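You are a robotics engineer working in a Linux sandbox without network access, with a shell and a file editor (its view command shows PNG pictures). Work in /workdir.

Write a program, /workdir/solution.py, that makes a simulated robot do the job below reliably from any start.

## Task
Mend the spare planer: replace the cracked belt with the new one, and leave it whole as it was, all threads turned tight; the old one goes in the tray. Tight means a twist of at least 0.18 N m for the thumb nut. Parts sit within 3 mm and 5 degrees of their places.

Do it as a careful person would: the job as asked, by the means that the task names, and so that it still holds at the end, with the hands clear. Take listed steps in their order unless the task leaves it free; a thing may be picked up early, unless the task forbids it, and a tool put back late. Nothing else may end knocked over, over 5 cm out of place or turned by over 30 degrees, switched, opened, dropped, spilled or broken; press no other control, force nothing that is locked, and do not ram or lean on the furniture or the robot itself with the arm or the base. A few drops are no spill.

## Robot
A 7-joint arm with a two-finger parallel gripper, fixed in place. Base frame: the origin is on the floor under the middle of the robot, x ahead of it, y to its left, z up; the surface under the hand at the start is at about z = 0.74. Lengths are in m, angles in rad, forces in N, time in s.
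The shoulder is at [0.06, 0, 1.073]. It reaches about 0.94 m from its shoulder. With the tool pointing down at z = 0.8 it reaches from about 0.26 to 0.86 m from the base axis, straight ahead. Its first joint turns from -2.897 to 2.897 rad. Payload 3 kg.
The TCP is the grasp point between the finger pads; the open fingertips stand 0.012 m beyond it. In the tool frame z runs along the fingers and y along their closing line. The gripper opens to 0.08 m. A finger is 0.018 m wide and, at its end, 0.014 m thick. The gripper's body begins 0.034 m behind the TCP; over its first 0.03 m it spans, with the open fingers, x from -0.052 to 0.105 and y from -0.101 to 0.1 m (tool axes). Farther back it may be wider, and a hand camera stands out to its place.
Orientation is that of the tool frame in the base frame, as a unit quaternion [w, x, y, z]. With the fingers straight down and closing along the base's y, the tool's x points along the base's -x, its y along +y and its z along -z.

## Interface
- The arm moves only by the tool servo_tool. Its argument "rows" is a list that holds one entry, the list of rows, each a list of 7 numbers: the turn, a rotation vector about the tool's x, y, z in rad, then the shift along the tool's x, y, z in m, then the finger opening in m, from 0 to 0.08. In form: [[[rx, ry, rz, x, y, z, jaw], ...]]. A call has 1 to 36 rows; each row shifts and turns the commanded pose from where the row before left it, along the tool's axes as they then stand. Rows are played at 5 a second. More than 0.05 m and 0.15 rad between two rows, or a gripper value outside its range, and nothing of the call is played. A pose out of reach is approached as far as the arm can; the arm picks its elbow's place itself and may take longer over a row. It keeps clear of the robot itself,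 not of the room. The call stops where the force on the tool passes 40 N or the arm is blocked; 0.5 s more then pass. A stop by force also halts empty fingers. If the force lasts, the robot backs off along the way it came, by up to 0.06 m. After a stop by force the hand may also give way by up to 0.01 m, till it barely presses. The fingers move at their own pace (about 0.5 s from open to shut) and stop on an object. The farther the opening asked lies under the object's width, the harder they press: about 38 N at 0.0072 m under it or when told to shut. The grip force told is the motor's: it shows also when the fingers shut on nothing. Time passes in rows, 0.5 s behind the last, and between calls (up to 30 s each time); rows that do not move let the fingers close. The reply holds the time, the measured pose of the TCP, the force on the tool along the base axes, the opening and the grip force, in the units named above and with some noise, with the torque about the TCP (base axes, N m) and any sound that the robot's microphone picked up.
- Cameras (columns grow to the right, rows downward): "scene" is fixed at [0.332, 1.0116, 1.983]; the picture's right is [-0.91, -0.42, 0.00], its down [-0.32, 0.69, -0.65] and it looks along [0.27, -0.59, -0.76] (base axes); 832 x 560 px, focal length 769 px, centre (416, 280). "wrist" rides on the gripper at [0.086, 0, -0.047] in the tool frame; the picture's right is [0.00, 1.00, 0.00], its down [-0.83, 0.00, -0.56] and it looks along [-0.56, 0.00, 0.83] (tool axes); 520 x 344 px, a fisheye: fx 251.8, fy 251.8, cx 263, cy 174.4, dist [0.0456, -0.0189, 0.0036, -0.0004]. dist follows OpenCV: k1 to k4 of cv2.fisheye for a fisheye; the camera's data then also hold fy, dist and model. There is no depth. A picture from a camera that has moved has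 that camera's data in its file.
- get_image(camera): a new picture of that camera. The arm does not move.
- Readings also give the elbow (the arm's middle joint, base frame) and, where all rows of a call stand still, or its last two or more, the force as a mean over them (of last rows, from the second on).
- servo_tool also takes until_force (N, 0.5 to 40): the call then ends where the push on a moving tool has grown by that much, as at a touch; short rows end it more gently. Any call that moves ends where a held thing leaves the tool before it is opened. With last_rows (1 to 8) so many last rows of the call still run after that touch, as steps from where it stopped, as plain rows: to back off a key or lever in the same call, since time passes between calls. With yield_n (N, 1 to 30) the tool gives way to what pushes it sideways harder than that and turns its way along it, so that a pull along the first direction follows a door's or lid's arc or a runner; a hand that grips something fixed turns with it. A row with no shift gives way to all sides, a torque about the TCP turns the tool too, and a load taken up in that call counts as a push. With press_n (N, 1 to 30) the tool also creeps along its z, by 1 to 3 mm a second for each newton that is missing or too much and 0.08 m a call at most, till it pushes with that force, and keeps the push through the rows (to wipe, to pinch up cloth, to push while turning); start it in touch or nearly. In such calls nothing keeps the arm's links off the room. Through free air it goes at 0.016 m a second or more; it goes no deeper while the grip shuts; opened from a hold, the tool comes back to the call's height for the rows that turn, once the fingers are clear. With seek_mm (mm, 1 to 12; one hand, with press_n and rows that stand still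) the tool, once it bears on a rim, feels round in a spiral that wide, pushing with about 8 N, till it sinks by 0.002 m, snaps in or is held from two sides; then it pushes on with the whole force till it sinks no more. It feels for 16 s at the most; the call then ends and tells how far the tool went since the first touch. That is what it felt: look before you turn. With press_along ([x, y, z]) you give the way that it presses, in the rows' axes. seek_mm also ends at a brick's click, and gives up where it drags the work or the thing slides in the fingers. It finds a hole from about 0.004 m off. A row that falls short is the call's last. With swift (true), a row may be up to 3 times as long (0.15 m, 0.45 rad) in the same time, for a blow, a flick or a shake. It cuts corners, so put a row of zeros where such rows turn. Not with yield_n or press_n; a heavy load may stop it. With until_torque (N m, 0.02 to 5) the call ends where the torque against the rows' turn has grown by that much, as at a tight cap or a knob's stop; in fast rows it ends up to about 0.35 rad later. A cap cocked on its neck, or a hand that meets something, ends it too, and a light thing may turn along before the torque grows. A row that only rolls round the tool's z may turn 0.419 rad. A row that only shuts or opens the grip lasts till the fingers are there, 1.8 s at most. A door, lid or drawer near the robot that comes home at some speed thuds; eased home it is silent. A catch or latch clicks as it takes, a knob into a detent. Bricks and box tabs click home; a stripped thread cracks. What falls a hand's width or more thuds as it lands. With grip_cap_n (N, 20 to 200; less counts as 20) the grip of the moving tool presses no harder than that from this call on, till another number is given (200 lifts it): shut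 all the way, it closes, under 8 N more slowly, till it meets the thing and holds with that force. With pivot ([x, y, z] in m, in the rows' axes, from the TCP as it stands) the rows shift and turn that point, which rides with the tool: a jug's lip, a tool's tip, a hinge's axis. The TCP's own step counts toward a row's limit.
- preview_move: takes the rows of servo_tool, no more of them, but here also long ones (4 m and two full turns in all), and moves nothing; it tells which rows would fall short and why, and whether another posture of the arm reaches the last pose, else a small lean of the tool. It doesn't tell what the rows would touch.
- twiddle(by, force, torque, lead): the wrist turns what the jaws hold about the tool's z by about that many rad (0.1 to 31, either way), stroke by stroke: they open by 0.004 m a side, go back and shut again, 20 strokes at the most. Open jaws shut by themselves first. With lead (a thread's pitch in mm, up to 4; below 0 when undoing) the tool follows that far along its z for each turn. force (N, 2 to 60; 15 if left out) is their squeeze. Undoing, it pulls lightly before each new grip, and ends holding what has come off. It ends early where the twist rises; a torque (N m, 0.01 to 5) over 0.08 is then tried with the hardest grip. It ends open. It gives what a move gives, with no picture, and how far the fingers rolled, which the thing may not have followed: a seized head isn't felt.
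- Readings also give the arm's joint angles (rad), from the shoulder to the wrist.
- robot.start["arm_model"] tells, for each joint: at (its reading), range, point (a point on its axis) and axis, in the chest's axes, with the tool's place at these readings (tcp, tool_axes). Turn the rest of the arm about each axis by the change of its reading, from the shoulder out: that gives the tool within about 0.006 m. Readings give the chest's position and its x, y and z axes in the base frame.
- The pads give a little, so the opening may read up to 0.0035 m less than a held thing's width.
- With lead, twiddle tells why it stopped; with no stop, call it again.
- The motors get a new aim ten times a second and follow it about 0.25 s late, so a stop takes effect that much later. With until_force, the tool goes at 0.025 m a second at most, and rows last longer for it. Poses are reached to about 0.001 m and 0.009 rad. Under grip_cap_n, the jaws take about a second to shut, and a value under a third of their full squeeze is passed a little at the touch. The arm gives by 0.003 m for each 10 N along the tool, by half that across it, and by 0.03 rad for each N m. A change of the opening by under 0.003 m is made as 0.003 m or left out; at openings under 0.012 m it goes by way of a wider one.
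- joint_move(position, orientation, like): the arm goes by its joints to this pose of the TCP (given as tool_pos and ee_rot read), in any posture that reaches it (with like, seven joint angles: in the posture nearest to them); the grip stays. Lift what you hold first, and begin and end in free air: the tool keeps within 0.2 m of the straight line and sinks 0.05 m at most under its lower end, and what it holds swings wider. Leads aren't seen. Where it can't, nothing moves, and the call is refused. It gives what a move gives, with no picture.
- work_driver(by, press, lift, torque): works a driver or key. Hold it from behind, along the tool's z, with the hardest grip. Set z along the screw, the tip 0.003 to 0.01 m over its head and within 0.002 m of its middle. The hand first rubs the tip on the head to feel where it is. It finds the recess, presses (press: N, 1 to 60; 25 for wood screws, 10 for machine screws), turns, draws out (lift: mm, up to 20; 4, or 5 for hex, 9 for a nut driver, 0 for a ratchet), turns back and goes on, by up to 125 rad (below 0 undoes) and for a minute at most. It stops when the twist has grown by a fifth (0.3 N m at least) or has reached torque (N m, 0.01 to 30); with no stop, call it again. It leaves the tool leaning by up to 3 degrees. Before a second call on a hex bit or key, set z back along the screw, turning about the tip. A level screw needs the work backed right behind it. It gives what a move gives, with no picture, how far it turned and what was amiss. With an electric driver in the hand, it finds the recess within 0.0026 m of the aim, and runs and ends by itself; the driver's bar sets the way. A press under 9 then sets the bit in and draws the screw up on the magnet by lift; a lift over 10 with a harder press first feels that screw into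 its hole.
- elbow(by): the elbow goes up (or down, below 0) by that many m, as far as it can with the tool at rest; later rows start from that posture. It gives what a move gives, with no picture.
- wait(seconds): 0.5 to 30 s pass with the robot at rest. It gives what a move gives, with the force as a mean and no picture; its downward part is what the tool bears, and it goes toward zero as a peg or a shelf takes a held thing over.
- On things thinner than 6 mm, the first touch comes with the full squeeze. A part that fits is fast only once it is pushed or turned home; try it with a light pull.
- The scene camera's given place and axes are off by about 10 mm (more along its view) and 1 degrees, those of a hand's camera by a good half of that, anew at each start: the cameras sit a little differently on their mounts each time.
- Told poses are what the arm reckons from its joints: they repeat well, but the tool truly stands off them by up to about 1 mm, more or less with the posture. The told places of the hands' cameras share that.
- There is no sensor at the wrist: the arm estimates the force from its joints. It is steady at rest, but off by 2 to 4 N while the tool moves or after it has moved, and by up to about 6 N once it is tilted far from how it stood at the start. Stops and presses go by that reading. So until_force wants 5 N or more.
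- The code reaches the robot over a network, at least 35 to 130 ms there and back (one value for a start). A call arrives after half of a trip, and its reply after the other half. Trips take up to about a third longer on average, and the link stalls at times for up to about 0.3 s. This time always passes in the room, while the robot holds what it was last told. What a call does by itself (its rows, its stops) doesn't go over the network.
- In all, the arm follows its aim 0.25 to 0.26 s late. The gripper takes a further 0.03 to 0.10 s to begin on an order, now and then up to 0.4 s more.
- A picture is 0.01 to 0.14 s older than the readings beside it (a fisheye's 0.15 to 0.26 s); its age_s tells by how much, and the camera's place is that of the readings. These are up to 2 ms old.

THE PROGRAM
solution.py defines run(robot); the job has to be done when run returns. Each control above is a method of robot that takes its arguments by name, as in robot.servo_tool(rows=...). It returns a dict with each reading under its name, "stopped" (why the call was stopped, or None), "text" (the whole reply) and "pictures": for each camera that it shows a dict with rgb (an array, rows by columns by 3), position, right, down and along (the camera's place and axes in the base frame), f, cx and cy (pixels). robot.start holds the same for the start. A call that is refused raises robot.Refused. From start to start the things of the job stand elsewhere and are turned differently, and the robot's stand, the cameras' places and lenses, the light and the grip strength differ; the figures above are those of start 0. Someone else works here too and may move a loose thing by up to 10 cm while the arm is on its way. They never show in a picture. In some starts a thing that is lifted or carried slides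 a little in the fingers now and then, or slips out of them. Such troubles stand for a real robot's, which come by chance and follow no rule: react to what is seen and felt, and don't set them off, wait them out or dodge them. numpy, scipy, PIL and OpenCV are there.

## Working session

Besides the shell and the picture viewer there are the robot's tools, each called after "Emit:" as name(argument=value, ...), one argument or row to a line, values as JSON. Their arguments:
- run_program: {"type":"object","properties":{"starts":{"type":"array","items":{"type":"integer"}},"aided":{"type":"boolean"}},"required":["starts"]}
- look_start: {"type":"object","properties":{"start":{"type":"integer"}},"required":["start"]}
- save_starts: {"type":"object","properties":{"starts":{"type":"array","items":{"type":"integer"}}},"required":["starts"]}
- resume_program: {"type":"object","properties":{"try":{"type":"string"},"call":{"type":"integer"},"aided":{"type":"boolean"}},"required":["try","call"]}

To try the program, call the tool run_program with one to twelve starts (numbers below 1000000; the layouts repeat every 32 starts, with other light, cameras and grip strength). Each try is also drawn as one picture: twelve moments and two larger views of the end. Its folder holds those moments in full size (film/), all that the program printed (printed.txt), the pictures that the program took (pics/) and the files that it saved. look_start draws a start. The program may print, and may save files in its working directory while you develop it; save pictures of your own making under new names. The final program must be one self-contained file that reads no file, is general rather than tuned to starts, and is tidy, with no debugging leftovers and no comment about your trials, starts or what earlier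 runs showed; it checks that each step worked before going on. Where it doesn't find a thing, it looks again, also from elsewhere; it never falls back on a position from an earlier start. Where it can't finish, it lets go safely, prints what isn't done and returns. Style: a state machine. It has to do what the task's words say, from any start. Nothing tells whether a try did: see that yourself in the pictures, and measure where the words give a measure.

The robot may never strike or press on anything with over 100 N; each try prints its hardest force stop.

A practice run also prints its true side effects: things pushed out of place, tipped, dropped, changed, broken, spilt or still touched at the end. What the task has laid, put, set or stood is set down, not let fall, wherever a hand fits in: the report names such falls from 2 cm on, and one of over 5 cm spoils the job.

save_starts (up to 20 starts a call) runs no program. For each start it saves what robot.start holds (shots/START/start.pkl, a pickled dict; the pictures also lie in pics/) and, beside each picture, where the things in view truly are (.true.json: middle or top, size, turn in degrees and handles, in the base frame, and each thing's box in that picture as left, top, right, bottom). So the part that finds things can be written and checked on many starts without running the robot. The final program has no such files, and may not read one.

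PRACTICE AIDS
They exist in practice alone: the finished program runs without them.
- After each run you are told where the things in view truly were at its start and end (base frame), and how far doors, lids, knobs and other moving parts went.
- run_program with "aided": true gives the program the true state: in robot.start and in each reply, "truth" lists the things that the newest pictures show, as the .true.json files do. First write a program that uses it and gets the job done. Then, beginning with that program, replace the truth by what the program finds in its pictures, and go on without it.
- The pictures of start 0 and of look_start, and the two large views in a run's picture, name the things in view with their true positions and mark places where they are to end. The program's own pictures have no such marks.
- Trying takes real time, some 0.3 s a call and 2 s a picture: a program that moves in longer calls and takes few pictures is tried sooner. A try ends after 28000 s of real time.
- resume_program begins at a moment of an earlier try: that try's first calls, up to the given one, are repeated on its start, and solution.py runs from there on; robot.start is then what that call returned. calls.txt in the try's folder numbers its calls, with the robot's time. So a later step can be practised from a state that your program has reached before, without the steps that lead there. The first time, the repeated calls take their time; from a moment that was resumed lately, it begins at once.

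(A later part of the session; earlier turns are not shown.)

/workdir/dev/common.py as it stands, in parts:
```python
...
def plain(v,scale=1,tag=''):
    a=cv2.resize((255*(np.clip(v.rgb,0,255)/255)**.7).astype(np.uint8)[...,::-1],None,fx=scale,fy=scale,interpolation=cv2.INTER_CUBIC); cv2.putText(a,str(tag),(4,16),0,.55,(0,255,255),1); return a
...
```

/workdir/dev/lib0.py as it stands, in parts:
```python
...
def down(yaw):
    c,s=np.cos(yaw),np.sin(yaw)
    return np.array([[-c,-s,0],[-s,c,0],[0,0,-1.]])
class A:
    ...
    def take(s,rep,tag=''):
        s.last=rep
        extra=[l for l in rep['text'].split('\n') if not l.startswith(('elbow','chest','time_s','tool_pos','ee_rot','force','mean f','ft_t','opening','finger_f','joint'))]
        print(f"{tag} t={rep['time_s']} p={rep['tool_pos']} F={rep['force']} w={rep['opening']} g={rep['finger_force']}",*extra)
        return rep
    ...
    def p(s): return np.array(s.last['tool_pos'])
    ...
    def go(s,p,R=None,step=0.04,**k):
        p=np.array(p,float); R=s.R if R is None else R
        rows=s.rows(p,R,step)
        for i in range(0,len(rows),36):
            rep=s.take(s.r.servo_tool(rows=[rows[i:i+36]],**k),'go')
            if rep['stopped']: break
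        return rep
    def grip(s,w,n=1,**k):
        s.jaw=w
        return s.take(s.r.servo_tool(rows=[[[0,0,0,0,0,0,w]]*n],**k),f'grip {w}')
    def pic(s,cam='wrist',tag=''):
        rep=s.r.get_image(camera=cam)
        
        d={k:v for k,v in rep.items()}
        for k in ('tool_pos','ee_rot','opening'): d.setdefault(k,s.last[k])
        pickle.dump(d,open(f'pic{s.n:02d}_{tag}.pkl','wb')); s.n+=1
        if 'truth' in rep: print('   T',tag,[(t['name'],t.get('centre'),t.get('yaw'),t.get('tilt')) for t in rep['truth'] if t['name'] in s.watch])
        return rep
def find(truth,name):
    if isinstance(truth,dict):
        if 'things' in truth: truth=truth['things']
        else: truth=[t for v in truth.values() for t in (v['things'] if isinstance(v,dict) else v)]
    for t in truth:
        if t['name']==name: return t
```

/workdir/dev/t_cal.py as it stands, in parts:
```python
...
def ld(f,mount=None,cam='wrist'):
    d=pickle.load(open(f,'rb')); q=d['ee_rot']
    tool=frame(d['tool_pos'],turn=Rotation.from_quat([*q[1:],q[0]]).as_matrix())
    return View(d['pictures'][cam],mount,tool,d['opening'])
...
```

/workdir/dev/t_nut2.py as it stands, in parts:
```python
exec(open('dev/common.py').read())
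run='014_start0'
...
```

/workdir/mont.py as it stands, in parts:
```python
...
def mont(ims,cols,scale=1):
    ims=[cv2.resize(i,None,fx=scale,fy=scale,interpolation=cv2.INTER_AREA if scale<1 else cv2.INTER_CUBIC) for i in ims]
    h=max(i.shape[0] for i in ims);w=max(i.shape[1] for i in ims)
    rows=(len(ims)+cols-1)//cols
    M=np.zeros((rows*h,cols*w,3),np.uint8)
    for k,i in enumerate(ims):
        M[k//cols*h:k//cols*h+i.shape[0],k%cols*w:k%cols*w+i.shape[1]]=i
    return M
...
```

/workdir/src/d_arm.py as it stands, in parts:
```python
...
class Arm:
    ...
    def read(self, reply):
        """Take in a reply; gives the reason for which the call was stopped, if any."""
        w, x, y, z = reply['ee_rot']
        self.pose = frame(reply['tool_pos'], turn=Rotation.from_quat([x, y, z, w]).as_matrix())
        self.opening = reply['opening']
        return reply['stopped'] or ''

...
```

```bash
cd /workdir && sed -n '/=== lift_cover/,/=== park_cover/p' runs/014_start0/log.txt | cut -c1-260; sed -n '/=== fit_cover (call 149/,/=== take_nut (call 192/p' runs/014_start0/log.txt | cut -c1-300
```

```text
=== lift_cover (call 69, cpu 3)
> choose ('[694.5 30.1 912.5 yaw -75.9 lean [ 0. -0.]]', 0.549, 0.0)
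  #71 servo 15  t=268.8 p=[0.6952, 0.0303, 0.9723] F=[-0.3, 0.8, -1.4] w=0.0694
  #73 pic [('belt', [0.705, 0.337, 0.746], 142.0, 0), ('belt cover', [0.694, 0.03, 0.908], -76.0, 0), ('thumb nut', [0.518, 0.029, 0.747], 82.0, 0)]
> review_drive ('[693.5 33.3 896.0 yaw 104.3 tilt 0.0]', 0.77)
> review ('belt cover', '[693.5 33.3 896.0 yaw 104.3 tilt 0.0]', 0.77)
  #74 servo 4  t=271.2 p=[0.6951, 0.0302, 0.9404] F=[0.4, -0.5, 1.0] w=0.0694
  #75 servo 7 {'until_force': 8} t=273.1 p=[0.6948, 0.0304, 0.9125] F=[0.1, 0.3, 0.4] w=0.0694
  #76 servo 1  t=274.6 p=[0.6945, 0.0303, 0.9122] F=[0.4, 0.2, 0.3] w=0.0477
  #77 servo 6  t=276.3 p=[0.6945, 0.0306, 0.9321] F=[0.9, 0.9, -1.8] w=0.0483
  #78 servo 3  t=277.5 p=[0.6947, 0.0303, 0.9573] F=[0.7, 0.4, -2.2] w=0.0483
=== park_cover (call 78, cpu 3)
=== fit_cover (call 149, cpu 4)
  #150 servo 18  t=394.8 p=[0.6945, 0.0305, 0.9607] F=[-1.1, 1.0, -1.7] w=0.048
  #152 pic [('belt', [0.694, 0.03, 0.907], -76.0, 0), ('belt cover', [0.694, 0.031, 0.956], -76.0, 0), ('thumb nut', [0.518, 0.029, 0.747], 82.0, 0)]
> inspect ('belt cover', 'tool on part', '[-4.6 -0.0 17.1 yaw -178.8 lean [0.  0.2]]', 'part', '[693.4 34.8 943.3 yaw 103.0 tilt 0.2]', 0.77)
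  #153 servo 4  t=397.3 p=[0.6947, 0.0289, 0.9407] F=[0.2, -0.4, -1.3] w=0.048
  #154 servo 15 {'until_force': 6} t=400.9 p=[0.6952, 0.0284, 0.9166] F=[-0.2, 0.4, 1.0] w=0.048 stopped in row 15: the force on the tool changed by as much as was asked; the commanded pose now lies on the row's line, as far along as the tool got
  #155 servo 5 {'press_n': 6, 'seek_mm': 3} t=410.7 p=[0.6948, 0.0281, 0.9129] F=[-0.2, 0.2, -0.6] w=0.048 the tool went since the first touch: [-0.0002, -0.0003, -0.0038] stopped in row 5: it sank and bears again, or is held from two sides; the commanded pose is now the measured one
> put_on ('belt cover', -0.2)
  #156 servo 1  t=411.6 p=[0.6887, 0.0274, 0.9124] F=[-20.7, -1.0, 4.3] w=0.0669
  #157 servo 6  t=413.4 p=[0.6948, 0.0279, 0.9737] F=[0.0, 2.2, -1.0] w=0.0698
  #158 servo 2  t=414.3 p=[0.6986, 0.0137, 0.9806] F=[0.3, 1.4, -1.2] w=0.0698
  #160 pic [('belt', [0.697, 0.031, 0.907], -77.0, 0), ('belt cover', [0.698, 0.03, 0.913], -75.0, 0), ('thumb nut', [0.518, 0.029, 0.747], 82.0, 0), ('cracked belt', [0.71, -0.269, 0.75], 153.0, 0)]
  #161 servo 17  t=419.4 p=[0.6946, 0.0331, 0.9805] F=[0.8, -0.4, -2.0] w=0.0698
  #163 pic [('belt', [0.697, 0.031, 0.907], -77.0, 0), ('belt cover', [0.698, 0.03, 0.913], -75.0, 0), ('thumb nut', [0.518, 0.029, 0.747], 82.0, 0), ('cracked belt', [0.71, -0.269, 0.75], 153.0, 0)]
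  #164 servo 16  t=424.2 p=[0.6894, 0.0526, 0.9797] F=[0.5, 1.2, 0.2] w=0.0698
  #166 pic [('belt', [0.697, 0.031, 0.907], -77.0, 0), ('belt cover', [0.698, 0.03, 0.913], -75.0, 0), ('thumb nut', [0.518, 0.029, 0.747], 82.0, 0)]
> is_seated ('belt cover', False, '[697.8 33.7 900.0 yaw 105.0 tilt 1.0]', '[693.9 33.1 896.0 yaw 103.9 tilt 0.0]')
=== take_cover (call 166, cpu 4)
> choose ('[698.3 30.7 916.5 yaw 105.0 lean [ 0.4 -0.9]]', 0.55, 0.0)
  #168 servo 3  t=426.6 p=[0.6978, 0.0309, 0.977] F=[0.2, 1.4, 0.3] w=0.0698
  #170 pic [('belt', [0.697, 0.031, 0.907], -77.0, 0), ('belt cover', [0.698, 0.03, 0.913], -75.0, 0), ('thumb nut', [0.518, 0.029, 0.747], 82.0, 0)]
> review ('belt cover', '[697.8 33.9 900.0 yaw 105.1 tilt 1.0]', 0.76)
  #171 servo 4  t=429.0 p=[0.6979, 0.0308, 0.9446] F=[1.3, 0.2, 1.1] w=0.0698
  #172 servo 8 {'until_force': 8} t=431.2 p=[0.6987, 0.0308, 0.9163] F=[0.5, 1.1, 0.2] w=0.0698
  #173 servo 1  t=432.6 p=[0.6984, 0.0307, 0.9164] F=[-3.3, 0.2, -0.1] w=0.048
  #174 servo 6  t=434.4 p=[0.6985, 0.0308, 0.9362] F=[0.9, 1.7, -1.9] w=0.048
  #175 servo 3  t=435.5 p=[0.6986, 0.031, 0.9612] F=[0.4, 0.2, -2.4] w=0.048
=== fit_cover (call 175, cpu 5)
  #176 servo 1  t=436.2 p=[0.6957, 0.0305, 0.9602] F=[0.6, -1.0, 0.3] w=0.048
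  #178 pic [('belt', [0.697, 0.031, 0.907], -77.0, 0), ('belt cover', [0.695, 0.03, 0.957], -76.0, 1), ('thumb nut', [0.518, 0.029, 0.747], 82.0, 0)]
> inspect ('belt cover', 'tool on part', '[-3.0 0.0 16.0 yaw 359.2 lean [ 0.  -0.2]]', 'part', '[694.2 33.1 943.9 yaw 104.5 tilt 0.4]', 0.88)
  #179 servo 5  t=438.9 p=[0.6952, 0.0303, 0.94] F=[0.8, 0.4, 0.2] w=0.048
  #180 servo 15 {'until_force': 6} t=442.7 p=[0.6956, 0.031, 0.9162] F=[0.0, 0.0, 1.3] w=0.048 stopped in row 15: the force on the tool changed by as much as was asked; the commanded pose now lies on the row's line, as far along as the tool got
  #181 servo 5 {'press_n': 6, 'seek_mm': 3} t=451.4 p=[0.6949, 0.0302, 0.9118] F=[-2.5, -1.7, -0.1] w=0.048 the tool went since the first touch: [-0.0007, -0.0008, -0.0041] stopped in row 5: it sank and bears again, or is held from two sides; the commanded pose is now the measured one
> put_on ('belt cover', -0.2)
  #182 servo 1  t=452.3 p=[0.6958, 0.0306, 0.9118] F=[0.1, -1.1, -1.4] w=0.0701
  #183 servo 6  t=454.1 p=[0.695, 0.0306, 0.9723] F=[0.0, 0.0, -0.4] w=0.0701
  #184 servo 33  t=461.2 p=[0.6991, 0.0139, 0.982] F=[0.4, 1.0, -1.3] w=0.0701
  #186 pic [('belt', [0.695, 0.03, 0.907], -76.0, 0), ('belt cover', [0.695, 0.03, 0.908], -77.0, 0), ('thumb nut', [0.518, 0.029, 0.747], 82.0, 0), ('cracked belt', [0.71, -0.269, 0.75], 153.0, 0)]
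  #187 servo 17  t=466.3 p=[0.6935, 0.0329, 0.9816] F=[0.4, -0.3, -0.9] w=0.0701
  #189 pic [('belt', [0.695, 0.03, 0.907], -76.0, 0), ('belt cover', [0.695, 0.03, 0.908], -77.0, 0), ('thumb nut', [0.518, 0.029, 0.747], 82.0, 0), ('cracked belt', [0.71, -0.269, 0.75], 153.0, 0)]
  #190 servo 16  t=471.1 p=[0.6888, 0.0526, 0.9812] F=[1.6, 0.0, 0.6] w=0.0701
  #192 pic [('belt', [0.695, 0.03, 0.907], -76.0, 0), ('belt cover', [0.695, 0.03, 0.908], -77.0, 0), ('thumb nut', [0.518, 0.029, 0.747], 82.0, 0)]
> review_drive ('[694.9 33.0 896.0 yaw 103.2 tilt 0.0]', 0.7)
> is_seated ('belt cover', True, '[694.8 33.0 896.0 yaw 103.2 tilt 0.1]', '[694.9 33.0 896.0 yaw 103.2 tilt 0.0]')
=== take_nut (call 192, cpu 5)
```

```bash
cd /workdir && sed -n '/=== lift_cover/,/=== park_cover/p' runs/014_start28/log.txt | cut -c1-260; grep -n '=== ' runs/014_start28/log.txt | head -20; sed -n '/=== fit_cover/,/=== take_cover/p' runs/014_start28/log.txt | head -40| cut -c1-300
```

```text
=== lift_cover (call 66, cpu 3)
> choose ('[794.8 -120.4 912.5 yaw -75.7 lean [ 0. -0.]]', 0.658, 0.0)
  #68 servo 14  t=267.5 p=[0.795, -0.1189, 0.973] F=[0.7, -0.3, -1.2] w=0.0696
  #70 pic [('belt', [0.782, 0.079, 0.746], -148.0, 0), ('belt cover', [0.794, -0.12, 0.908], -76.0, 0), ('thumb nut', [0.618, -0.122, 0.747], 83.0, 0)]
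> review_drive ('[794.3 -117.0 896.0 yaw 104.1 tilt 0.0]', 0.8)
> review ('belt cover', '[794.3 -117.0 896.0 yaw 104.1 tilt 0.0]', 0.8)
  #71 servo 4  t=270.4 p=[0.7951, -0.1199, 0.9401] F=[0.2, -0.4, -1.5] w=0.0696
  #72 servo 7 {'until_force': 8} t=272.4 p=[0.7942, -0.1204, 0.912] F=[-1.6, -0.6, -1.7] w=0.0696
  #73 servo 1  t=273.9 p=[0.7947, -0.1203, 0.9125] F=[-1.1, 0.2, -0.3] w=0.0478
  #74 servo 6  t=275.7 p=[0.7949, -0.12, 0.9327] F=[-0.5, -0.3, -2.7] w=0.0482
  #75 servo 3  t=276.9 p=[0.7945, -0.1202, 0.9569] F=[-1.7, -1.3, -2.6] w=0.0482
=== park_cover (call 75, cpu 3)
1:=== survey (call 0, cpu 0)
35:=== unscrew_nut (call 42, cpu 2)
48:=== park_nut (call 53, cpu 3)
62:=== lift_cover (call 66, cpu 3)
73:=== park_cover (call 75, cpu 3)
86:=== pull_old_belt (call 87, cpu 3)
97:=== scrap_old_belt (call 96, cpu 3)
113:=== take_new_belt (call 111, cpu 4)
136:=== fit_new_belt (call 133, cpu 5)
154:=== take_cover (call 150, cpu 6)
164:=== fit_cover (call 159, cpu 6)
181:=== take_cover (call 176, cpu 6)
243:=== take_cover (call 248, cpu 11)
290:=== take_cover (call 299, cpu 14)
337:=== take_cover (call 350, cpu 16)
384:=== take_cover (call 401, cpu 19)
431:=== take_cover (call 452, cpu 22)
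=== fit_cover (call 159, cpu 6)
  #160 servo 18  t=440.2 p=[0.7943, -0.1185, 0.9609] F=[-2.2, 0.3, -1.9] w=0.0482
  #162 pic [('belt', [0.793, -0.119, 0.907], -76.0, 0), ('belt cover', [0.794, -0.118, 0.956], -75.0, 1), ('thumb nut', [0.618, -0.122, 0.747], 83.0, 0)]
> inspect ('belt cover', 'tool on part', '[-3.1 -0.0 16.9 yaw -179.4 lean [ 0.  -1.1]]', 'part', '[793.5 -115.8 943.7 yaw 104.0 tilt 1.2]', 0.84)
  #163 servo 4  t=442.9 p=[0.7951, -0.1181, 0.9413] F=[-1.3, -1.7, -1.9] w=0.0482
  #164 servo 15 {'until_force': 6} t=446.6 p=[0.7945, -0.118, 0.9168] F=[-1.2, -1.6, -1.2] w=0.0481 stopped in row 15: the force on the tool changed by as much as was asked; the commanded pose now lies on the row's line, as far along as the tool got
  #165 servo 5 {'press_n': 6, 'seek_mm': 3} t=454.1 p=[0.7939, -0.1187, 0.9131] F=[-1.4, -0.8, -1.4] w=0.0481 the tool went since the first touch: [-0.0005, -0.0004, -0.0041] stopped in row 5: it sank and bears again, or is held from two sides; the commanded pose is now the measured one
> put_on ('belt cover', 0.2)
  #166 servo 1  t=455.1 p=[0.7978, -0.1168, 0.9145] F=[9.5, 0.3, -2.3] w=0.0682
  #167 servo 6  t=456.9 p=[0.7936, -0.1187, 0.9728] F=[-0.6, 0.8, -1.3] w=0.0701
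  #168 servo 2  t=457.9 p=[0.799, -0.1349, 0.9807] F=[-1.2, -0.6, -2.1] w=0.0701
  #170 pic [('belt', [0.792, -0.119, 0.907], -76.0, 0), ('belt cover', [0.78, -0.121, 0.918], -78.0, 32), ('thumb nut', [0.618, -0.122, 0.747], 83.0, 0), ('cracked belt', [0.814, -0.404, 0.75], -46.0, 0)]
  #171 servo 16  t=462.9 p=[0.7944, -0.115, 0.981] F=[-0.8, -1.0, -1.7] w=0.0701
  #173 pic [('belt', [0.792, -0.119, 0.907], -76.0, 0), ('belt cover', [0.78, -0.121, 0.918], -78.0, 32), ('thumb nut', [0.618, -0.122, 0.747], 83.0, 0), ('cracked belt', [0.814, -0.404, 0.75], -46.0, 0)]
  #174 servo 16  t=467.9 p=[0.7888, -0.0963, 0.9812] F=[-2.9, -2.0, -2.4] w=0.0701
  #176 pic [('belt', [0.792, -0.119, 0.907], -76.0, 0), ('belt cover', [0.78, -0.121, 0.918], -78.0, 32), ('thumb nut', [0.618, -0.122, 0.747], 83.0, 0)]
> is_seated ('belt cover', False, '[782.9 -117.4 906.2 yaw 103.5 tilt 19.2]', '[794.0 -115.6 896.0 yaw 104.1 tilt 0.0]')
=== take_cover (call 176, cpu 6)
```

```bash
cd /workdir && cat dev/lib0.py && cat dev/e9.py && sed -n 150,158p runs/014_start0/calls.txt | cut -c1-200
```

```text
import numpy as np, pickle, cv2
from scipy.spatial.transform import Rotation as Rot

def down(yaw):
    c,s=np.cos(yaw),np.sin(yaw)
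    return np.array([[-c,-s,0],[-s,c,0],[0,0,-1.]])
class A:
    def __init__(s,robot):
        s.r=robot; s.last=robot.start; s.jaw=min(0.08,robot.start['opening']); s.watch=['belt','cracked belt','belt cover','thumb nut']; s.n=0
    def take(s,rep,tag=''):
        s.last=rep
        extra=[l for l in rep['text'].split('\n') if not l.startswith(('elbow','chest','time_s','tool_pos','ee_rot','force','mean f','ft_t','opening','finger_f','joint'))]
        print(f"{tag} t={rep['time_s']} p={rep['tool_pos']} F={rep['force']} w={rep['opening']} g={rep['finger_force']}",*extra)
        return rep
    @property
    def p(s): return np.array(s.last['tool_pos'])
    @property
    def R(s):
        q=s.last['ee_rot']; return Rot.from_quat([q[1],q[2],q[3],q[0]]).as_matrix()
    def rows(s,p,R,step=0.04,astep=0.13):
        p0,R0=s.p,s.R
        rv=Rot.from_matrix(R0.T@R).as_rotvec()
        n=max(1,int(np.ceil(np.linalg.norm(p-p0)/step)),int(np.ceil(np.linalg.norm(rv)/astep)))
        out=[];Rk=R0
        for k in range(n):
            out.append([*(rv/n),*(Rk.T@(p-p0)/n),s.jaw]); Rk=Rk@Rot.from_rotvec(rv/n).as_matrix()
        return [[float(x) for x in r] for r in out]
    def go(s,p,R=None,step=0.04,**k):
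        p=np.array(p,float); R=s.R if R is None else R
        rows=s.rows(p,R,step)
        for i in range(0,len(rows),36):
            rep=s.take(s.r.servo_tool(rows=[rows[i:i+36]],**k),'go')
            if rep['stopped']: break
        return rep
    def grip(s,w,n=1,**k):
        s.jaw=w
        return s.take(s.r.servo_tool(rows=[[[0,0,0,0,0,0,w]]*n],**k),f'grip {w}')
    def pic(s,cam='wrist',tag=''):
        rep=s.r.get_image(camera=cam)
        
        d={k:v for k,v in rep.items()}
        for k in ('tool_pos','ee_rot','opening'): d.setdefault(k,s.last[k])
        pickle.dump(d,open(f'pic{s.n:02d}_{tag}.pkl','wb')); s.n+=1
        if 'truth' in rep: print('   T',tag,[(t['name'],t.get('centre'),t.get('yaw'),t.get('tilt')) for t in rep['truth'] if t['name'] in s.watch])
        return rep
def find(truth,name):
    if isinstance(truth,dict):
        if 'things' in truth: truth=truth['things']
        else: truth=[t for v in truth.values() for t in (v['things'] if isinstance(v,dict) else v)]
    for t in truth:
        if t['name']==name: return t
def run(robot):
    a=A(robot); a.jaw=0.038
    def take(rep,tag=''):
        a.last=rep
        extra=[l[:150] for l in rep['text'].split('\n') if not l.startswith(('elbow','chest','time_s','tool_pos','ee_rot','force','mean f','ft_t','opening','finger_f','joint'))]
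        print(f"{tag} z={rep['tool_pos'][2]} Mz={rep['ft_torque'][2]} w={rep['opening']} q7={np.degrees(rep['joint angles'][6]):.1f}",*extra,file=log,end=' '); return rep
    log=open('log.txt','w'); a.take=take
    def T():
        ms=[robot.wait(seconds=0.5)['ft_torque'][2] for k in range(3)]
        t=find(robot.get_image(camera='wrist')['truth'],'thumb nut'); print(ms,'T',t['centre'][2],t['yaw'],file=log)
    def roll(d,w,n=1): take(robot.servo_tool(rows=[[[0,0,d/n,0,0,0,w]]*n]),f'roll {d}')
    take(robot.servo_tool(rows=[[[0,0,0,0,0,-0.003,0.038]]]))
    roll(-0.8,0.038,4); roll(0,0.0); T()
    roll(-0.6,0,3); T()
    for k in range(24): roll(0.08,0.0); T()
    for k in range(10): roll(-0.16,0.0,2); T()
    print(a.last['text'],file=log)
    log.close()
150 394.8 s servo_tool
151 395.8 s wait
152 395.9 s get_image
153 397.3 s servo_tool
154 400.9 s servo_tool
155 410.7 s servo_tool
156 411.6 s servo_tool
157 413.4 s servo_tool
158 414.3 s servo_tool
```

```bash
cd /workdir && cat > dev/e10.py <<'EOF'
def run(robot):
    a=A(robot); a.jaw=0.0
    a.pic(tag='held')
    a.take(robot.wait(seconds=0.5))
    for w in (0.046,0.050,0.054,0.058,0.064):
        a.grip(w,2); a.pic(tag=f'w{w}')
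    a.take(robot.wait(seconds=1))
    a.go(a.p+[0,0,0.003]); a.pic(tag='up3')
    a.go(a.p+[0,0,0.01],step=.004); a.pic(tag='up13')
EOF
cat dev/lib0.py dev/e10.py > solution.py
```

```text
(no output)
```

Emit:
resume_program(
  try="014_start0",
  call=155,
  aided=true,
)

```text
start 0: the program ran to its end; ended at 422 s after 17 calls; force stops 0; side effects: none; picture: runs/015_start0/film.png
truly, at the start (base frame, m): belt middle [0.705, 0.337, 0.746], turned 142.0 degrees; belt cover middle [0.694, 0.03, 0.908], turned -76.0 degrees; thumb nut middle [0.693, 0.033, 0.928], turned -90.0 degrees; service scrap top [0.718, -0.26, 0.744], turned -88.0 degrees
truly, at the end (base frame, m): belt cover middle [0.697, 0.03, 0.913], turned -75.0 degrees; thumb nut middle [0.518, 0.029, 0.747], turned 82.0 degrees; spare planer middle [0.745, 0.015, 0.846], turned -91.0 degrees; tray middle [0.718, -0.26, 0.755], turned -88.0 degrees
   T held [('belt', [0.695, 0.03, 0.907], -76.0, 0), ('belt cover', [0.695, 0.029, 0.909], -76.0, 0), ('thumb nut', [0.518, 0.029, 0.747], 82.0, 0)]
 t=411.8 p=[0.6949, 0.0281, 0.9128] F=[-0.9, 0.5, -1.1] w=0.048 g=37.7
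grip 0.046 t=412.8 p=[0.6949, 0.0281, 0.9128] F=[0.5, 0.5, -1.0] w=0.048 g=19.6
   T w0.046 [('belt', [0.695, 0.03, 0.907], -76.0, 0), ('belt cover', [0.695, 0.029, 0.909], -76.0, 0), ('thumb nut', [0.518, 0.029, 0.747], 82.0, 0)]
grip 0.05 t=414.2 p=[0.6954, 0.0282, 0.9128] F=[0.8, 1.8, -1.0] w=0.0502 g=0.3
   T w0.05 [('belt', [0.696, 0.03, 0.907], -77.0, 0), ('belt cover', [0.696, 0.03, 0.909], -76.0, 2), ('thumb nut', [0.518, 0.029, 0.747], 82.0, 0)]
grip 0.054 t=415.2 p=[0.6947, 0.0282, 0.9127] F=[-2.7, 1.3, 0.6] w=0.0538 g=0.1
   T w0.054 [('belt', [0.697, 0.03, 0.907], -77.0, 0), ('belt cover', [0.697, 0.03, 0.91], -76.0, 2), ('thumb nut', [0.518, 0.029, 0.747], 82.0, 0)]
grip 0.058 t=416.6 p=[0.6935, 0.0279, 0.9125] F=[-8.6, 0.0, 1.5] w=0.0566 g=0.1
   T w0.058 [('belt', [0.697, 0.03, 0.907], -77.0, 0), ('belt cover', [0.697, 0.03, 0.909], -76.0, 2), ('thumb nut', [0.518, 0.029, 0.747], 82.0, 0)]
grip 0.064 t=418.6 p=[0.6907, 0.0273, 0.9124] F=[-7.7, 0.6, 0.8] w=0.0627 g=0.0
   T w0.064 [('belt', [0.697, 0.031, 0.907], -77.0, 0), ('belt cover', [0.697, 0.03, 0.909], -76.0, 2), ('thumb nut', [0.518, 0.029, 0.747], 82.0, 0)]
 t=420.2 p=[0.6907, 0.0273, 0.9124] F=[-7.8, 0.7, 0.7] w=0.0627 g=0.0
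go t=421.0 p=[0.6909, 0.0274, 0.9128] F=[-10.9, -0.5, -3.8] w=0.0621 g=0.0
   T up3 [('belt', [0.697, 0.031, 0.907], -77.0, 0), ('belt cover', [0.697, 0.03, 0.91], -76.0, 2), ('thumb nut', [0.518, 0.029, 0.747], 82.0, 0)]
go t=422.2 p=[0.6953, 0.0282, 0.9257] F=[0.5, 0.6, -0.9] w=0.0637 g=0.2
   T up13 [('belt', [0.697, 0.031, 0.907], -77.0, 0), ('belt cover', [0.697, 0.03, 0.913], -75.0, 0), ('thumb nut', [0.518, 0.029, 0.747], 82.0, 0)]
```

```bash
cd /workdir && cat > dev/t_p.py <<'EOF'
exec(open('dev/common.py').read())
fs=sorted(glob.glob(f'runs/{sys.argv[1]}/pic*.pkl'))
ims=[plain(ld(f),2,f.split('/')[-1])[200:,100:940] for f in fs]
for i,f in zip(ims,fs): cv2.putText(i,f.split('/')[-1],(4,16),0,.55,(0,255,255),1)
cv2.imwrite('v/a.png',mont(ims,2))
EOF
python3 dev/t_p.py 015_start0
```

```text
(no output)
```

View /workdir/v/a.png

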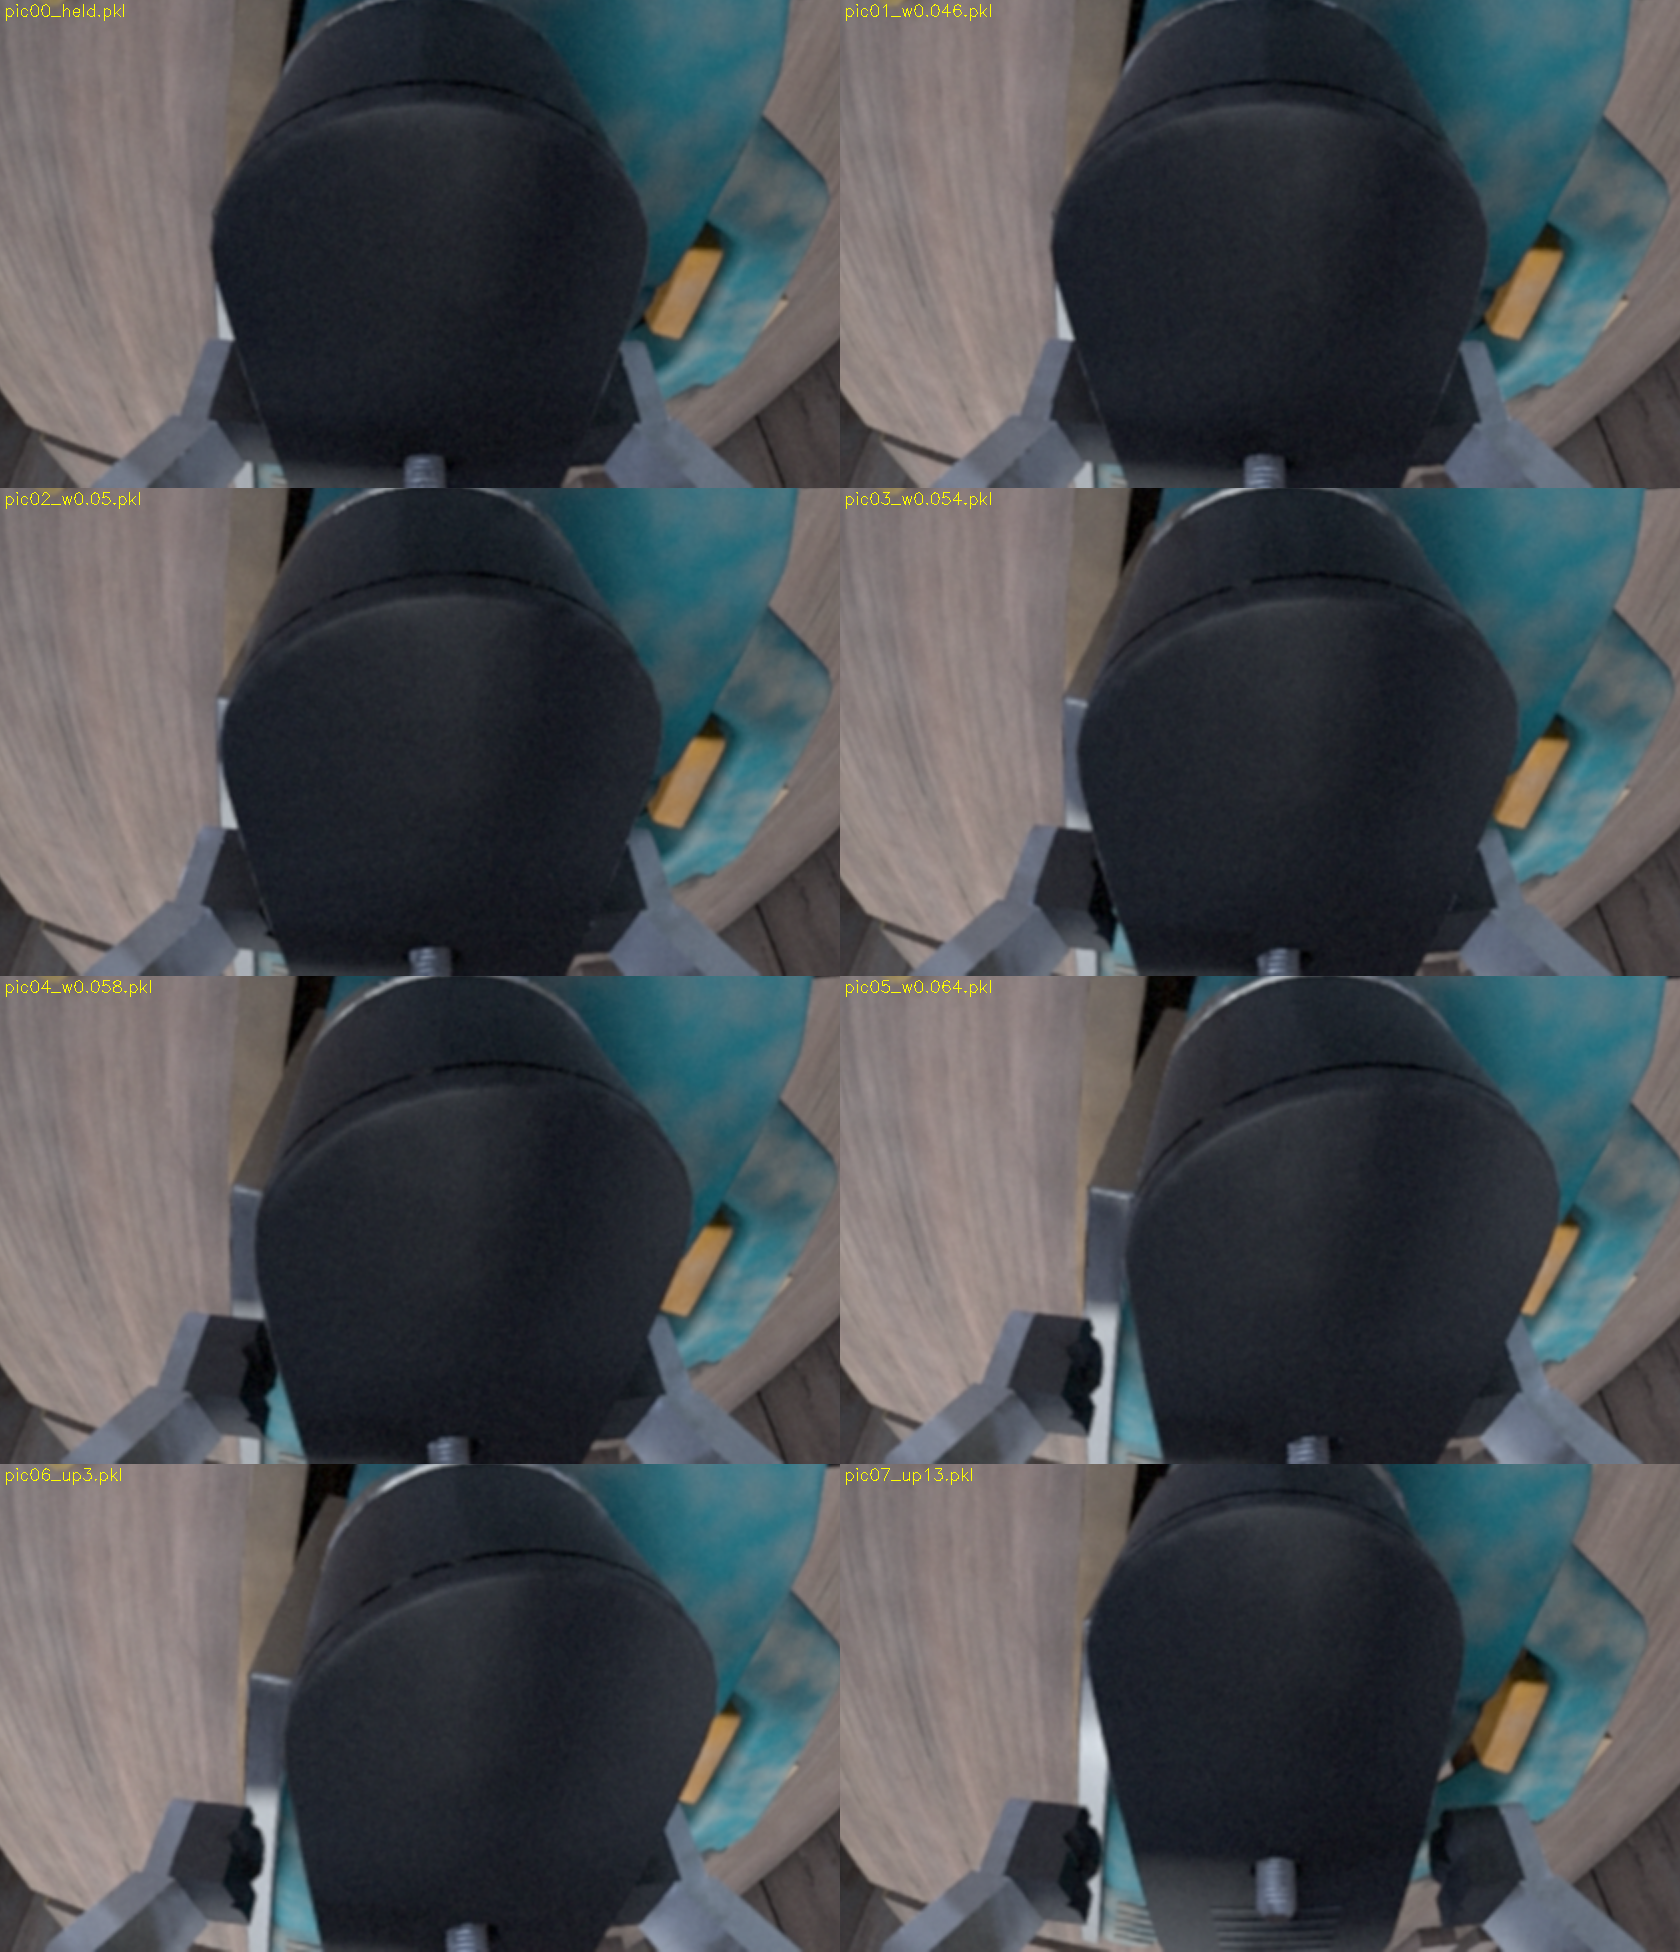

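```bash
cd /workdir && cat > dev/e11.py <<'EOF'
def run(robot):
    a=A(robot); a.jaw=0.066; log=open('log.txt','w'); rng=np.random.default_rng(1)
    def take(rep,tag=''):
        a.last=rep; return rep
    a.take=take
    def T():
        t=find(robot.get_image(camera='wrist')['truth'],'belt cover'); return t
    R=down(np.radians(104-180))
    a.go([.695,.0306,.975],R)
    variants=[('full',0.0,.9125),('light',.0455,.9125),('fullhigh',0.0,.920),('lighthigh',.0455,.920)]
    for k in range(28):
        name,w,z=variants[k%4]
        t=T(); c=np.array(t['centre']); R=down(np.radians(t['yaw']))
        if t['tilt']>4: print('tilted',t,file=log); break
        dz=c[2]-.9083; dz=dz if dz>.002 else 0
        a.jaw=.066; a.go([c[0]+.0006,c[1]+.0003,z+.025],R); a.go([c[0]+.0006,c[1]+.0003,z+dz],R,step=.006)
        if w: a.grip(.052)
        a.grip(w,2); g=a.last['finger_force']; wo=a.last['opening']
        p0=a.p-[0,0,dz]
        a.go(p0+[0,0,.009],R,step=.004)
        off=rng.normal(0,.0008,2); a.go(p0+[*off,.007],R)
        a.go(p0+[*off,-.0005],R,step=.002,until_force=6); left=a.p[2]-p0[2]
        sk=''
        if left>.002:
            r=take(robot.servo_tool(rows=[[[0,0,0,0,0,0,w]]*5],press_n=6,seek_mm=3)); sk=r['stopped'][:50]
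        left2=a.p[2]-p0[2]; p1=a.p; F1=a.last['force']
        a.grip(.062,2); d=(a.p-p1)*1e3; F=a.last['force']; w2=a.last['opening']
        a.go(a.p+[0,0,.03],R,step=.003)
        t=T()
        print(k,name,f'g={g} w={wo} left {left*1e3:.1f}->{left2*1e3:.1f} F1={F1} moved {d.round(1)} F={F} w={w2}',t['centre'],t['tilt'],sk,file=log,flush=True)
EOF
cat dev/lib0.py dev/e11.py > solution.py
```

```text
(no output)
```

Emit:
resume_program(
  try="014_start0",
  call=183,
  aided=true,
)

```text
start 0: the program crashed; ended at 864 s after 265 calls; force stops 0; side effects: service cover is still touched; picture: runs/016_start0/film.png
truly, at the start (base frame, m): belt middle [0.705, 0.337, 0.746], turned 142.0 degrees; belt cover middle [0.694, 0.03, 0.908], turned -76.0 degrees; thumb nut middle [0.693, 0.033, 0.928], turned -90.0 degrees; service scrap top [0.718, -0.26, 0.744], turned -88.0 degrees
truly, at the end (base frame, m): belt cover middle [0.694, 0.031, 0.909], turned -76.0 degrees; thumb nut middle [0.518, 0.029, 0.747], turned 82.0 degrees; spare planer middle [0.742, 0.016, 0.846], turned -90.0 degrees; tray middle [0.718, -0.26, 0.755], turned -88.0 degrees
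Traceback (most recent call last):
  File "solution.py", line 76, in run
    r=take(robot.servo_tool(rows=[[[0,0,0,0,0,0,w]]*5],press_n=6,seek_mm=3)); sk=r['stopped'][:50]
                                                                                 ~~~~~~~~~~~~^^^^^
TypeError: 'NoneType' object is not subscriptable
```

```bash
cd /workdir; cat runs/016_start0/log.txt
```

```text
0 full g=37.8 w=0.0483 left 4.1->0.1 F1=[0.2, 0.6, 0.9] moved [0. 0. 0.] F=[0.1, 0.6, 0.4] w=0.0621 [0.694, 0.029, 0.908] 0 stopped in row 5: it sank and bears again, or is h
1 light g=19.5 w=0.0483 left 0.9->0.9 F1=[-1.4, 1.6, -0.7] moved [-0.5 -1.2  0.1] F=[-0.5, 1.0, 0.2] w=0.0621 [0.695, 0.029, 0.908] 0 
2 fullhigh g=38.0 w=0.0477 left 4.1->0.0 F1=[0.4, 0.3, -0.2] moved [ 0.  -0.1  0. ] F=[0.0, 1.2, -0.5] w=0.0614 [0.696, 0.03, 0.908] 0 stopped in row 5: it sank and bears again, or is h
3 lighthigh g=17.9 w=0.048 left 2.4->0.0 F1=[1.8, 0.0, -0.4] moved [ 0.   0.  -0.1] F=[0.7, -0.3, -0.7] w=0.0618 [0.696, 0.03, 0.908] 0 stopped in row 5: it sank and bears again, or is h
4 full g=38.5 w=0.048 left 0.1->0.1 F1=[-0.6, 0.3, 0.3] moved [ 0.   0.  -1.2] F=[-0.2, 0.0, -0.4] w=0.0621 [0.696, 0.03, 0.908] 0 
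5 light g=18.7 w=0.048 left 0.4->0.4 F1=[-0.4, 0.3, 2.8] moved [ 0.1 -0.1 -1.3] F=[0.5, -0.1, 0.5] w=0.0621 [0.697, 0.03, 0.908] 0 
6 fullhigh g=37.4 w=0.0477 left 4.0->-0.2 F1=[0.5, -0.5, 0.8] moved [0. 0. 0.] F=[1.1, -0.6, 0.6] w=0.0618 [0.697, 0.03, 0.908] 0 stopped in row 5: it sank and bears again, or is h
7 lighthigh g=18.7 w=0.048 left 0.4->0.4 F1=[2.5, -2.2, 1.4] moved [-0.2  0.2 -0.3] F=[-0.2, 0.6, 0.9] w=0.0618 [0.696, 0.03, 0.908] 0 
8 full g=38.0 w=0.048 left 3.4->-0.2 F1=[-0.1, 0.3, 0.2] moved [0. 0. 0.] F=[0.4, 1.1, -0.2] w=0.0621 [0.696, 0.029, 0.908] 0 stopped in row 5: it sank and bears again, or is h
9 light g=19.3 w=0.0483 left 0.4->0.4 F1=[0.9, 1.0, 0.7] moved [-0.1 -0.1 -1.3] F=[0.4, 0.3, 0.0] w=0.0624 [0.696, 0.029, 0.908] 0 
10 fullhigh g=37.8 w=0.0477 left -0.1->-0.1 F1=[-0.5, 0.8, 1.5] moved [-0.4  0.4 -0.5] F=[0.8, -0.1, -0.3] w=0.0614 [0.696, 0.03, 0.908] 0 
11 lighthigh g=18.0 w=0.048 left 4.1->-0.5 F1=[-0.7, 0.4, 0.7] moved [ 0.   0.  -0.1] F=[-0.5, 0.4, 0.0] w=0.0618 [0.696, 0.029, 0.908] 0 stopped in row 5: it sank and bears again, or is h
12 full g=37.7 w=0.0483 left 4.2->-0.3 F1=[0.2, 0.1, -1.0] moved [-0.1  0.1  0. ] F=[-0.1, -0.1, -0.7] w=0.0621 [0.696, 0.029, 0.908] 0 stopped in row 5: it sank and bears again, or is h
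13 light g=19.2 w=0.0483 left 3.8->-0.3 F1=[0.8, -1.3, 0.5] moved [0. 0. 0.] F=[0.5, -1.4, 0.2] w=0.0621 [0.695, 0.029, 0.908] 0 stopped in row 5: it sank and bears again, or is h
14 fullhigh g=38.0 w=0.0477 left 3.8->-0.3 F1=[-1.6, -0.7, -0.2] moved [ 0.   0.  -0.1] F=[0.4, -0.5, -1.5] w=0.0614 [0.695, 0.029, 0.908] 0 stopped in row 5: it sank and bears again, or is h
15 lighthigh g=18.1 w=0.048 left 4.1->-0.2 F1=[-0.3, 0.6, 0.7] moved [ 0.   0.  -0.1] F=[0.0, 0.5, -0.4] w=0.0621 [0.695, 0.029, 0.908] 0 stopped in row 5: it sank and bears again, or is h
16 full g=38.0 w=0.0483 left 3.5->-1.0 F1=[0.1, 0.2, -0.9] moved [0. 0. 0.] F=[-0.2, 0.4, -1.0] w=0.0614 [0.696, 0.029, 0.908] 0 stopped in row 5: it sank and bears again, or is h
17 light g=18.9 w=0.0483 left 4.1->-0.3 F1=[0.5, 0.0, -0.6] moved [-0.1  0.  -0.1] F=[0.6, -0.2, 0.3] w=0.0621 [0.696, 0.03, 0.908] 0 stopped in row 5: it sank and bears again, or is h
18 fullhigh g=37.8 w=0.0477 left 0.3->0.3 F1=[3.5, 0.4, 0.0] moved [ 0.   0.  -0.2] F=[0.4, -0.4, -1.2] w=0.0618 [0.696, 0.029, 0.908] 0 
19 lighthigh g=17.8 w=0.048 left 3.9->-0.2 F1=[0.8, -0.8, -0.4] moved [0.1 0.  0. ] F=[1.0, -0.8, -0.4] w=0.0621 [0.696, 0.03, 0.908] 0 stopped in row 5: it sank and bears again, or is h
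20 full g=37.6 w=0.048 left -0.1->-0.1 F1=[1.6, 0.1, -0.7] moved [ 0.   0.  -0.1] F=[1.1, -0.2, -1.6] w=0.0621 [0.696, 0.029, 0.908] 0 
21 light g=19.7 w=0.0483 left 0.0->0.0 F1=[0.5, 0.3, -0.1] moved [ 0.4 -1.2 -0.1] F=[0.3, 0.8, -0.6] w=0.0621 [0.696, 0.029, 0.908] 0 
22 fullhigh g=37.8 w=0.0477 left 4.0->-0.1 F1=[-0.7, 0.0, -0.5] moved [0.1 0.1 0. ] F=[-0.4, 0.0, -0.6] w=0.0618 [0.695, 0.029, 0.908] 0 stopped in row 5: it sank and bears again, or is h
```

```bash
cd /workdir && sed -n '/=== take_cover (call 140/,/=== fit_cover (call 149/p' runs/014_start0/log.txt | cut -c1-220; sed -n '/=== take_cover (call 150/,/=== fit_cover (call 159/p' runs/014_start28/log.txt | cut -c1-220; cat > dev/e10.py <<'EOF'
def run(robot):
    a=A(robot); a.jaw=0.0; a.watch=['belt cover']
    a.pic(tag='held')
    a.go([a.p[0],a.p[1],.7565],step=.01,until_force=6); a.pic(tag='down')
    a.grip(0.064,2); a.pic(tag='open')
    a.go(a.p+[0,0,0.013],step=.004); a.pic(tag='up13')
EOF
cat dev/lib0.py dev/e10.py > solution.py
```

```text
=== take_cover (call 140, cpu 4)
> choose ('[533.0 -97.1 756.5 yaw 1.7 lean [ 0. -0.]]', 0.41, 0.0)
  #142 servo 19  t=381.9 p=[0.5333, -0.097, 0.8158] F=[1.4, 0.7, 0.0] w=0.0698
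  #144 pic [('belt', [0.694, 0.03, 0.907], -76.0, 0), ('belt cover', [0.532, -0.098, 0.752], 1.0, 0), ('thumb nut', [0.518, 0.029, 0.747], 82.0, 0), ('cracked belt', [0.71, -0.269, 0.75], 153.0, 0)]
> review ('belt cover', '[529.9 -97.3 740.0 yaw -178.4 tilt 0.0]', 0.74)
  #145 servo 4  t=384.4 p=[0.5327, -0.098, 0.7844] F=[0.2, 0.1, -0.6] w=0.0698
  #146 servo 7 {'until_force': 8} t=386.3 p=[0.5328, -0.0979, 0.757] F=[0.7, 0.4, -0.3] w=0.0698
  #147 servo 1  t=387.8 p=[0.5332, -0.0976, 0.7569] F=[1.1, 0.5, -0.9] w=0.0477
  #148 servo 6  t=389.5 p=[0.5329, -0.0978, 0.7767] F=[-0.3, -0.2, -1.4] w=0.0477
  #149 servo 3  t=390.6 p=[0.5323, -0.0973, 0.8012] F=[0.1, 0.8, -0.4] w=0.0477
=== fit_cover (call 149, cpu 4)
=== take_cover (call 150, cpu 6)
> choose ('[632.8 -247.3 756.5 yaw -0.1 lean [ 0. -0.]]', 0.547, 0.0)
  #152 servo 20  t=426.6 p=[0.6319, -0.2472, 0.816] F=[-1.3, 0.6, -1.7] w=0.07
  #154 pic [('belt', [0.793, -0.119, 0.907], -76.0, 0), ('belt cover', [0.632, -0.247, 0.752], 0.0, 0), ('thumb nut', [0.618, -0.122, 0.747], 83.0, 0)]
> review ('belt cover', '[630.1 -247.3 740.0 yaw 180.0 tilt 0.0]', 0.82)
  #155 servo 4  t=429.2 p=[0.6326, -0.2472, 0.7845] F=[-1.2, -1.2, -1.6] w=0.07
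  #156 servo 8 {'until_force': 8} t=431.5 p=[0.6325, -0.2474, 0.7566] F=[-0.5, -1.7, -1.1] w=0.07
  #157 servo 1  t=433.0 p=[0.6325, -0.2473, 0.7567] F=[-0.7, -1.7, -1.0] w=0.0482
  #158 servo 6  t=434.8 p=[0.6322, -0.2467, 0.7765] F=[0.9, -2.2, -2.7] w=0.0482
  #159 servo 3  t=436.0 p=[0.6325, -0.2472, 0.8015] F=[-0.6, 1.3, -1.6] w=0.0482
=== fit_cover (call 159, cpu 6)
```

Emit:
resume_program(
  try="014_start0",
  call=149,
  aided=true,
)

```text
start 0: the program ran to its end; ended at 396 s after 7 calls; force stops 0; side effects: service cover is still touched; picture: runs/017_start0/film.png
truly, at the start (base frame, m): belt middle [0.705, 0.337, 0.746], turned 142.0 degrees; belt cover middle [0.694, 0.03, 0.908], turned -76.0 degrees; thumb nut middle [0.693, 0.033, 0.928], turned -90.0 degrees; service scrap top [0.718, -0.26, 0.744], turned -88.0 degrees
truly, at the end (base frame, m): belt middle [0.694, 0.03, 0.907], turned -76.0 degrees; belt cover middle [0.532, -0.09, 0.767], turned 2.0 degrees; thumb nut middle [0.518, 0.029, 0.747], turned 82.0 degrees; cracked belt middle [0.71, -0.269, 0.75], turned 153.0 degrees; spare planer middle [0.742, 0.015, 0.846], turned -90.0 degrees; tray middle [0.718, -0.26, 0.755], turned -88.0 degrees
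   T held [('belt cover', [0.532, -0.097, 0.797], 2.0, 0)]
go t=393.1 p=[0.5338, -0.0977, 0.757] F=[0.9, -0.5, 0.0] w=0.048 g=37.4
   T down [('belt cover', [0.533, -0.097, 0.753], 2.0, 0)]
grip 0.064 t=394.2 p=[0.5339, -0.0976, 0.757] F=[0.9, -0.4, 0.4] w=0.064 g=0.1
   T open [('belt cover', [0.533, -0.09, 0.754], 2.0, 3)]
go t=395.6 p=[0.5333, -0.098, 0.7697] F=[0.3, 0.5, -1.7] w=0.064 g=0.0
   T up13 [('belt cover', [0.532, -0.09, 0.767], 2.0, 3)]
```

```bash
cd /workdir && cat > dev/e12.py <<'EOF'
def run(robot):
    a=A(robot); a.jaw=0.07; log=open('log.txt','w'); rng=np.random.default_rng(1)
    def take(rep,tag=''):
        a.last=rep; return rep
    a.take=take
    def T():
        t=find(robot.get_image(camera='wrist')['truth'],'belt cover'); return t
    def rows(ws,**k):
        a.jaw=ws[-1]; take(robot.servo_tool(rows=[[[0,0,0,0,0,0,w] for w in ws]],**k))
    shut={'cap20':lambda: rows([0.0],grip_cap_n=20),'step':lambda: rows([.056,.053,.050,.047,.044,.044],grip_cap_n=200),'cap38':lambda: rows([0.0],grip_cap_n=38),'fast':lambda: rows([0.0],grip_cap_n=200)}
    names=['cap20','step','cap38']*7+['fast']*8
    for k,name in enumerate(names):
        t0=T(); c=np.array(t0['centre']); R=down(np.radians(t0['yaw']))
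        if k:
            off=rng.normal(0,.001,3)*[1,1,.5]; p=np.r_[c[:2],.757]+off
            a.jaw=.07; a.go(p+[0,0,.015],R); a.go(p,R,step=.005)
        shut[name](); g=a.last['finger_force']; wo=a.last['opening']; p0=a.p
        a.go(p0+[0,0,.02],R,step=.005); a.go(p0,R,step=.005); t1=T()
        rows([.066]); t2=T(); d=(np.array(t2['centre'])-t1['centre'])*1e3
        print(k,name,f'g={g} w={wo} z={p0[2]} moved {d.round(1)}',t2['tilt'],file=log,flush=True)
        for j in range(4):
            if np.abs(d).max()<3: break
            if j==0: rows([0.0]); rows([.066])
            if j==1: a.go(a.p+[0,0,-.004],R,step=.002); a.go(a.p+[0,0,.004],R,step=.002); rows([0.0]); rows([.066])
            if j==2: rows([0.0],grip_cap_n=20); rows([.08])
            if j==3: return
            t2=T(); d=(np.array(t2['centre'])-t1['centre'])*1e3
            print('   remedy',j,d.round(1),t2['tilt'],file=log,flush=True)
        a.go(a.p+[0,0,.015],R,step=.005)
EOF
cat dev/lib0.py dev/e12.py > solution.py
```

```text
(no output)
```

Emit:
resume_program(
  try="014_start0",
  call=146,
  aided=true,
)

```text
start 0: the program ran to its end; ended at 421 s after 38 calls; force stops 0; side effects: service cover is still touched; picture: runs/018_start0/film.png
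truly, at the start (base frame, m): belt middle [0.705, 0.337, 0.746], turned 142.0 degrees; belt cover middle [0.694, 0.03, 0.908], turned -76.0 degrees; thumb nut middle [0.693, 0.033, 0.928], turned -90.0 degrees; service scrap top [0.718, -0.26, 0.744], turned -88.0 degrees
truly, at the end (base frame, m): belt middle [0.694, 0.03, 0.907], turned -76.0 degrees; belt cover middle [0.532, -0.11, 0.754], turned 1.0 degrees; thumb nut middle [0.518, 0.029, 0.747], turned 82.0 degrees; cracked belt middle [0.71, -0.269, 0.75], turned 153.0 degrees; spare planer middle [0.742, 0.015, 0.846], turned -90.0 degrees; tray middle [0.718, -0.26, 0.755], turned -88.0 degrees
```

```bash
cd /workdir; cat runs/018_start0/log.txt
```

```text
0 cap20 g=18.6 w=0.0483 z=0.7569 moved [ 0.  0. -1.] 0
1 step g=22.4 w=0.0483 z=0.7577 moved [ 0.  0. -1.] 0
2 cap38 g=37.9 w=0.0474 z=0.757 moved [ 0. -9.  1.] 3
   remedy 0 [ 0. -9.  1.] 3
   remedy 1 [  0. -10.   1.] 3
   remedy 2 [  0. -17.   1.] 3
```

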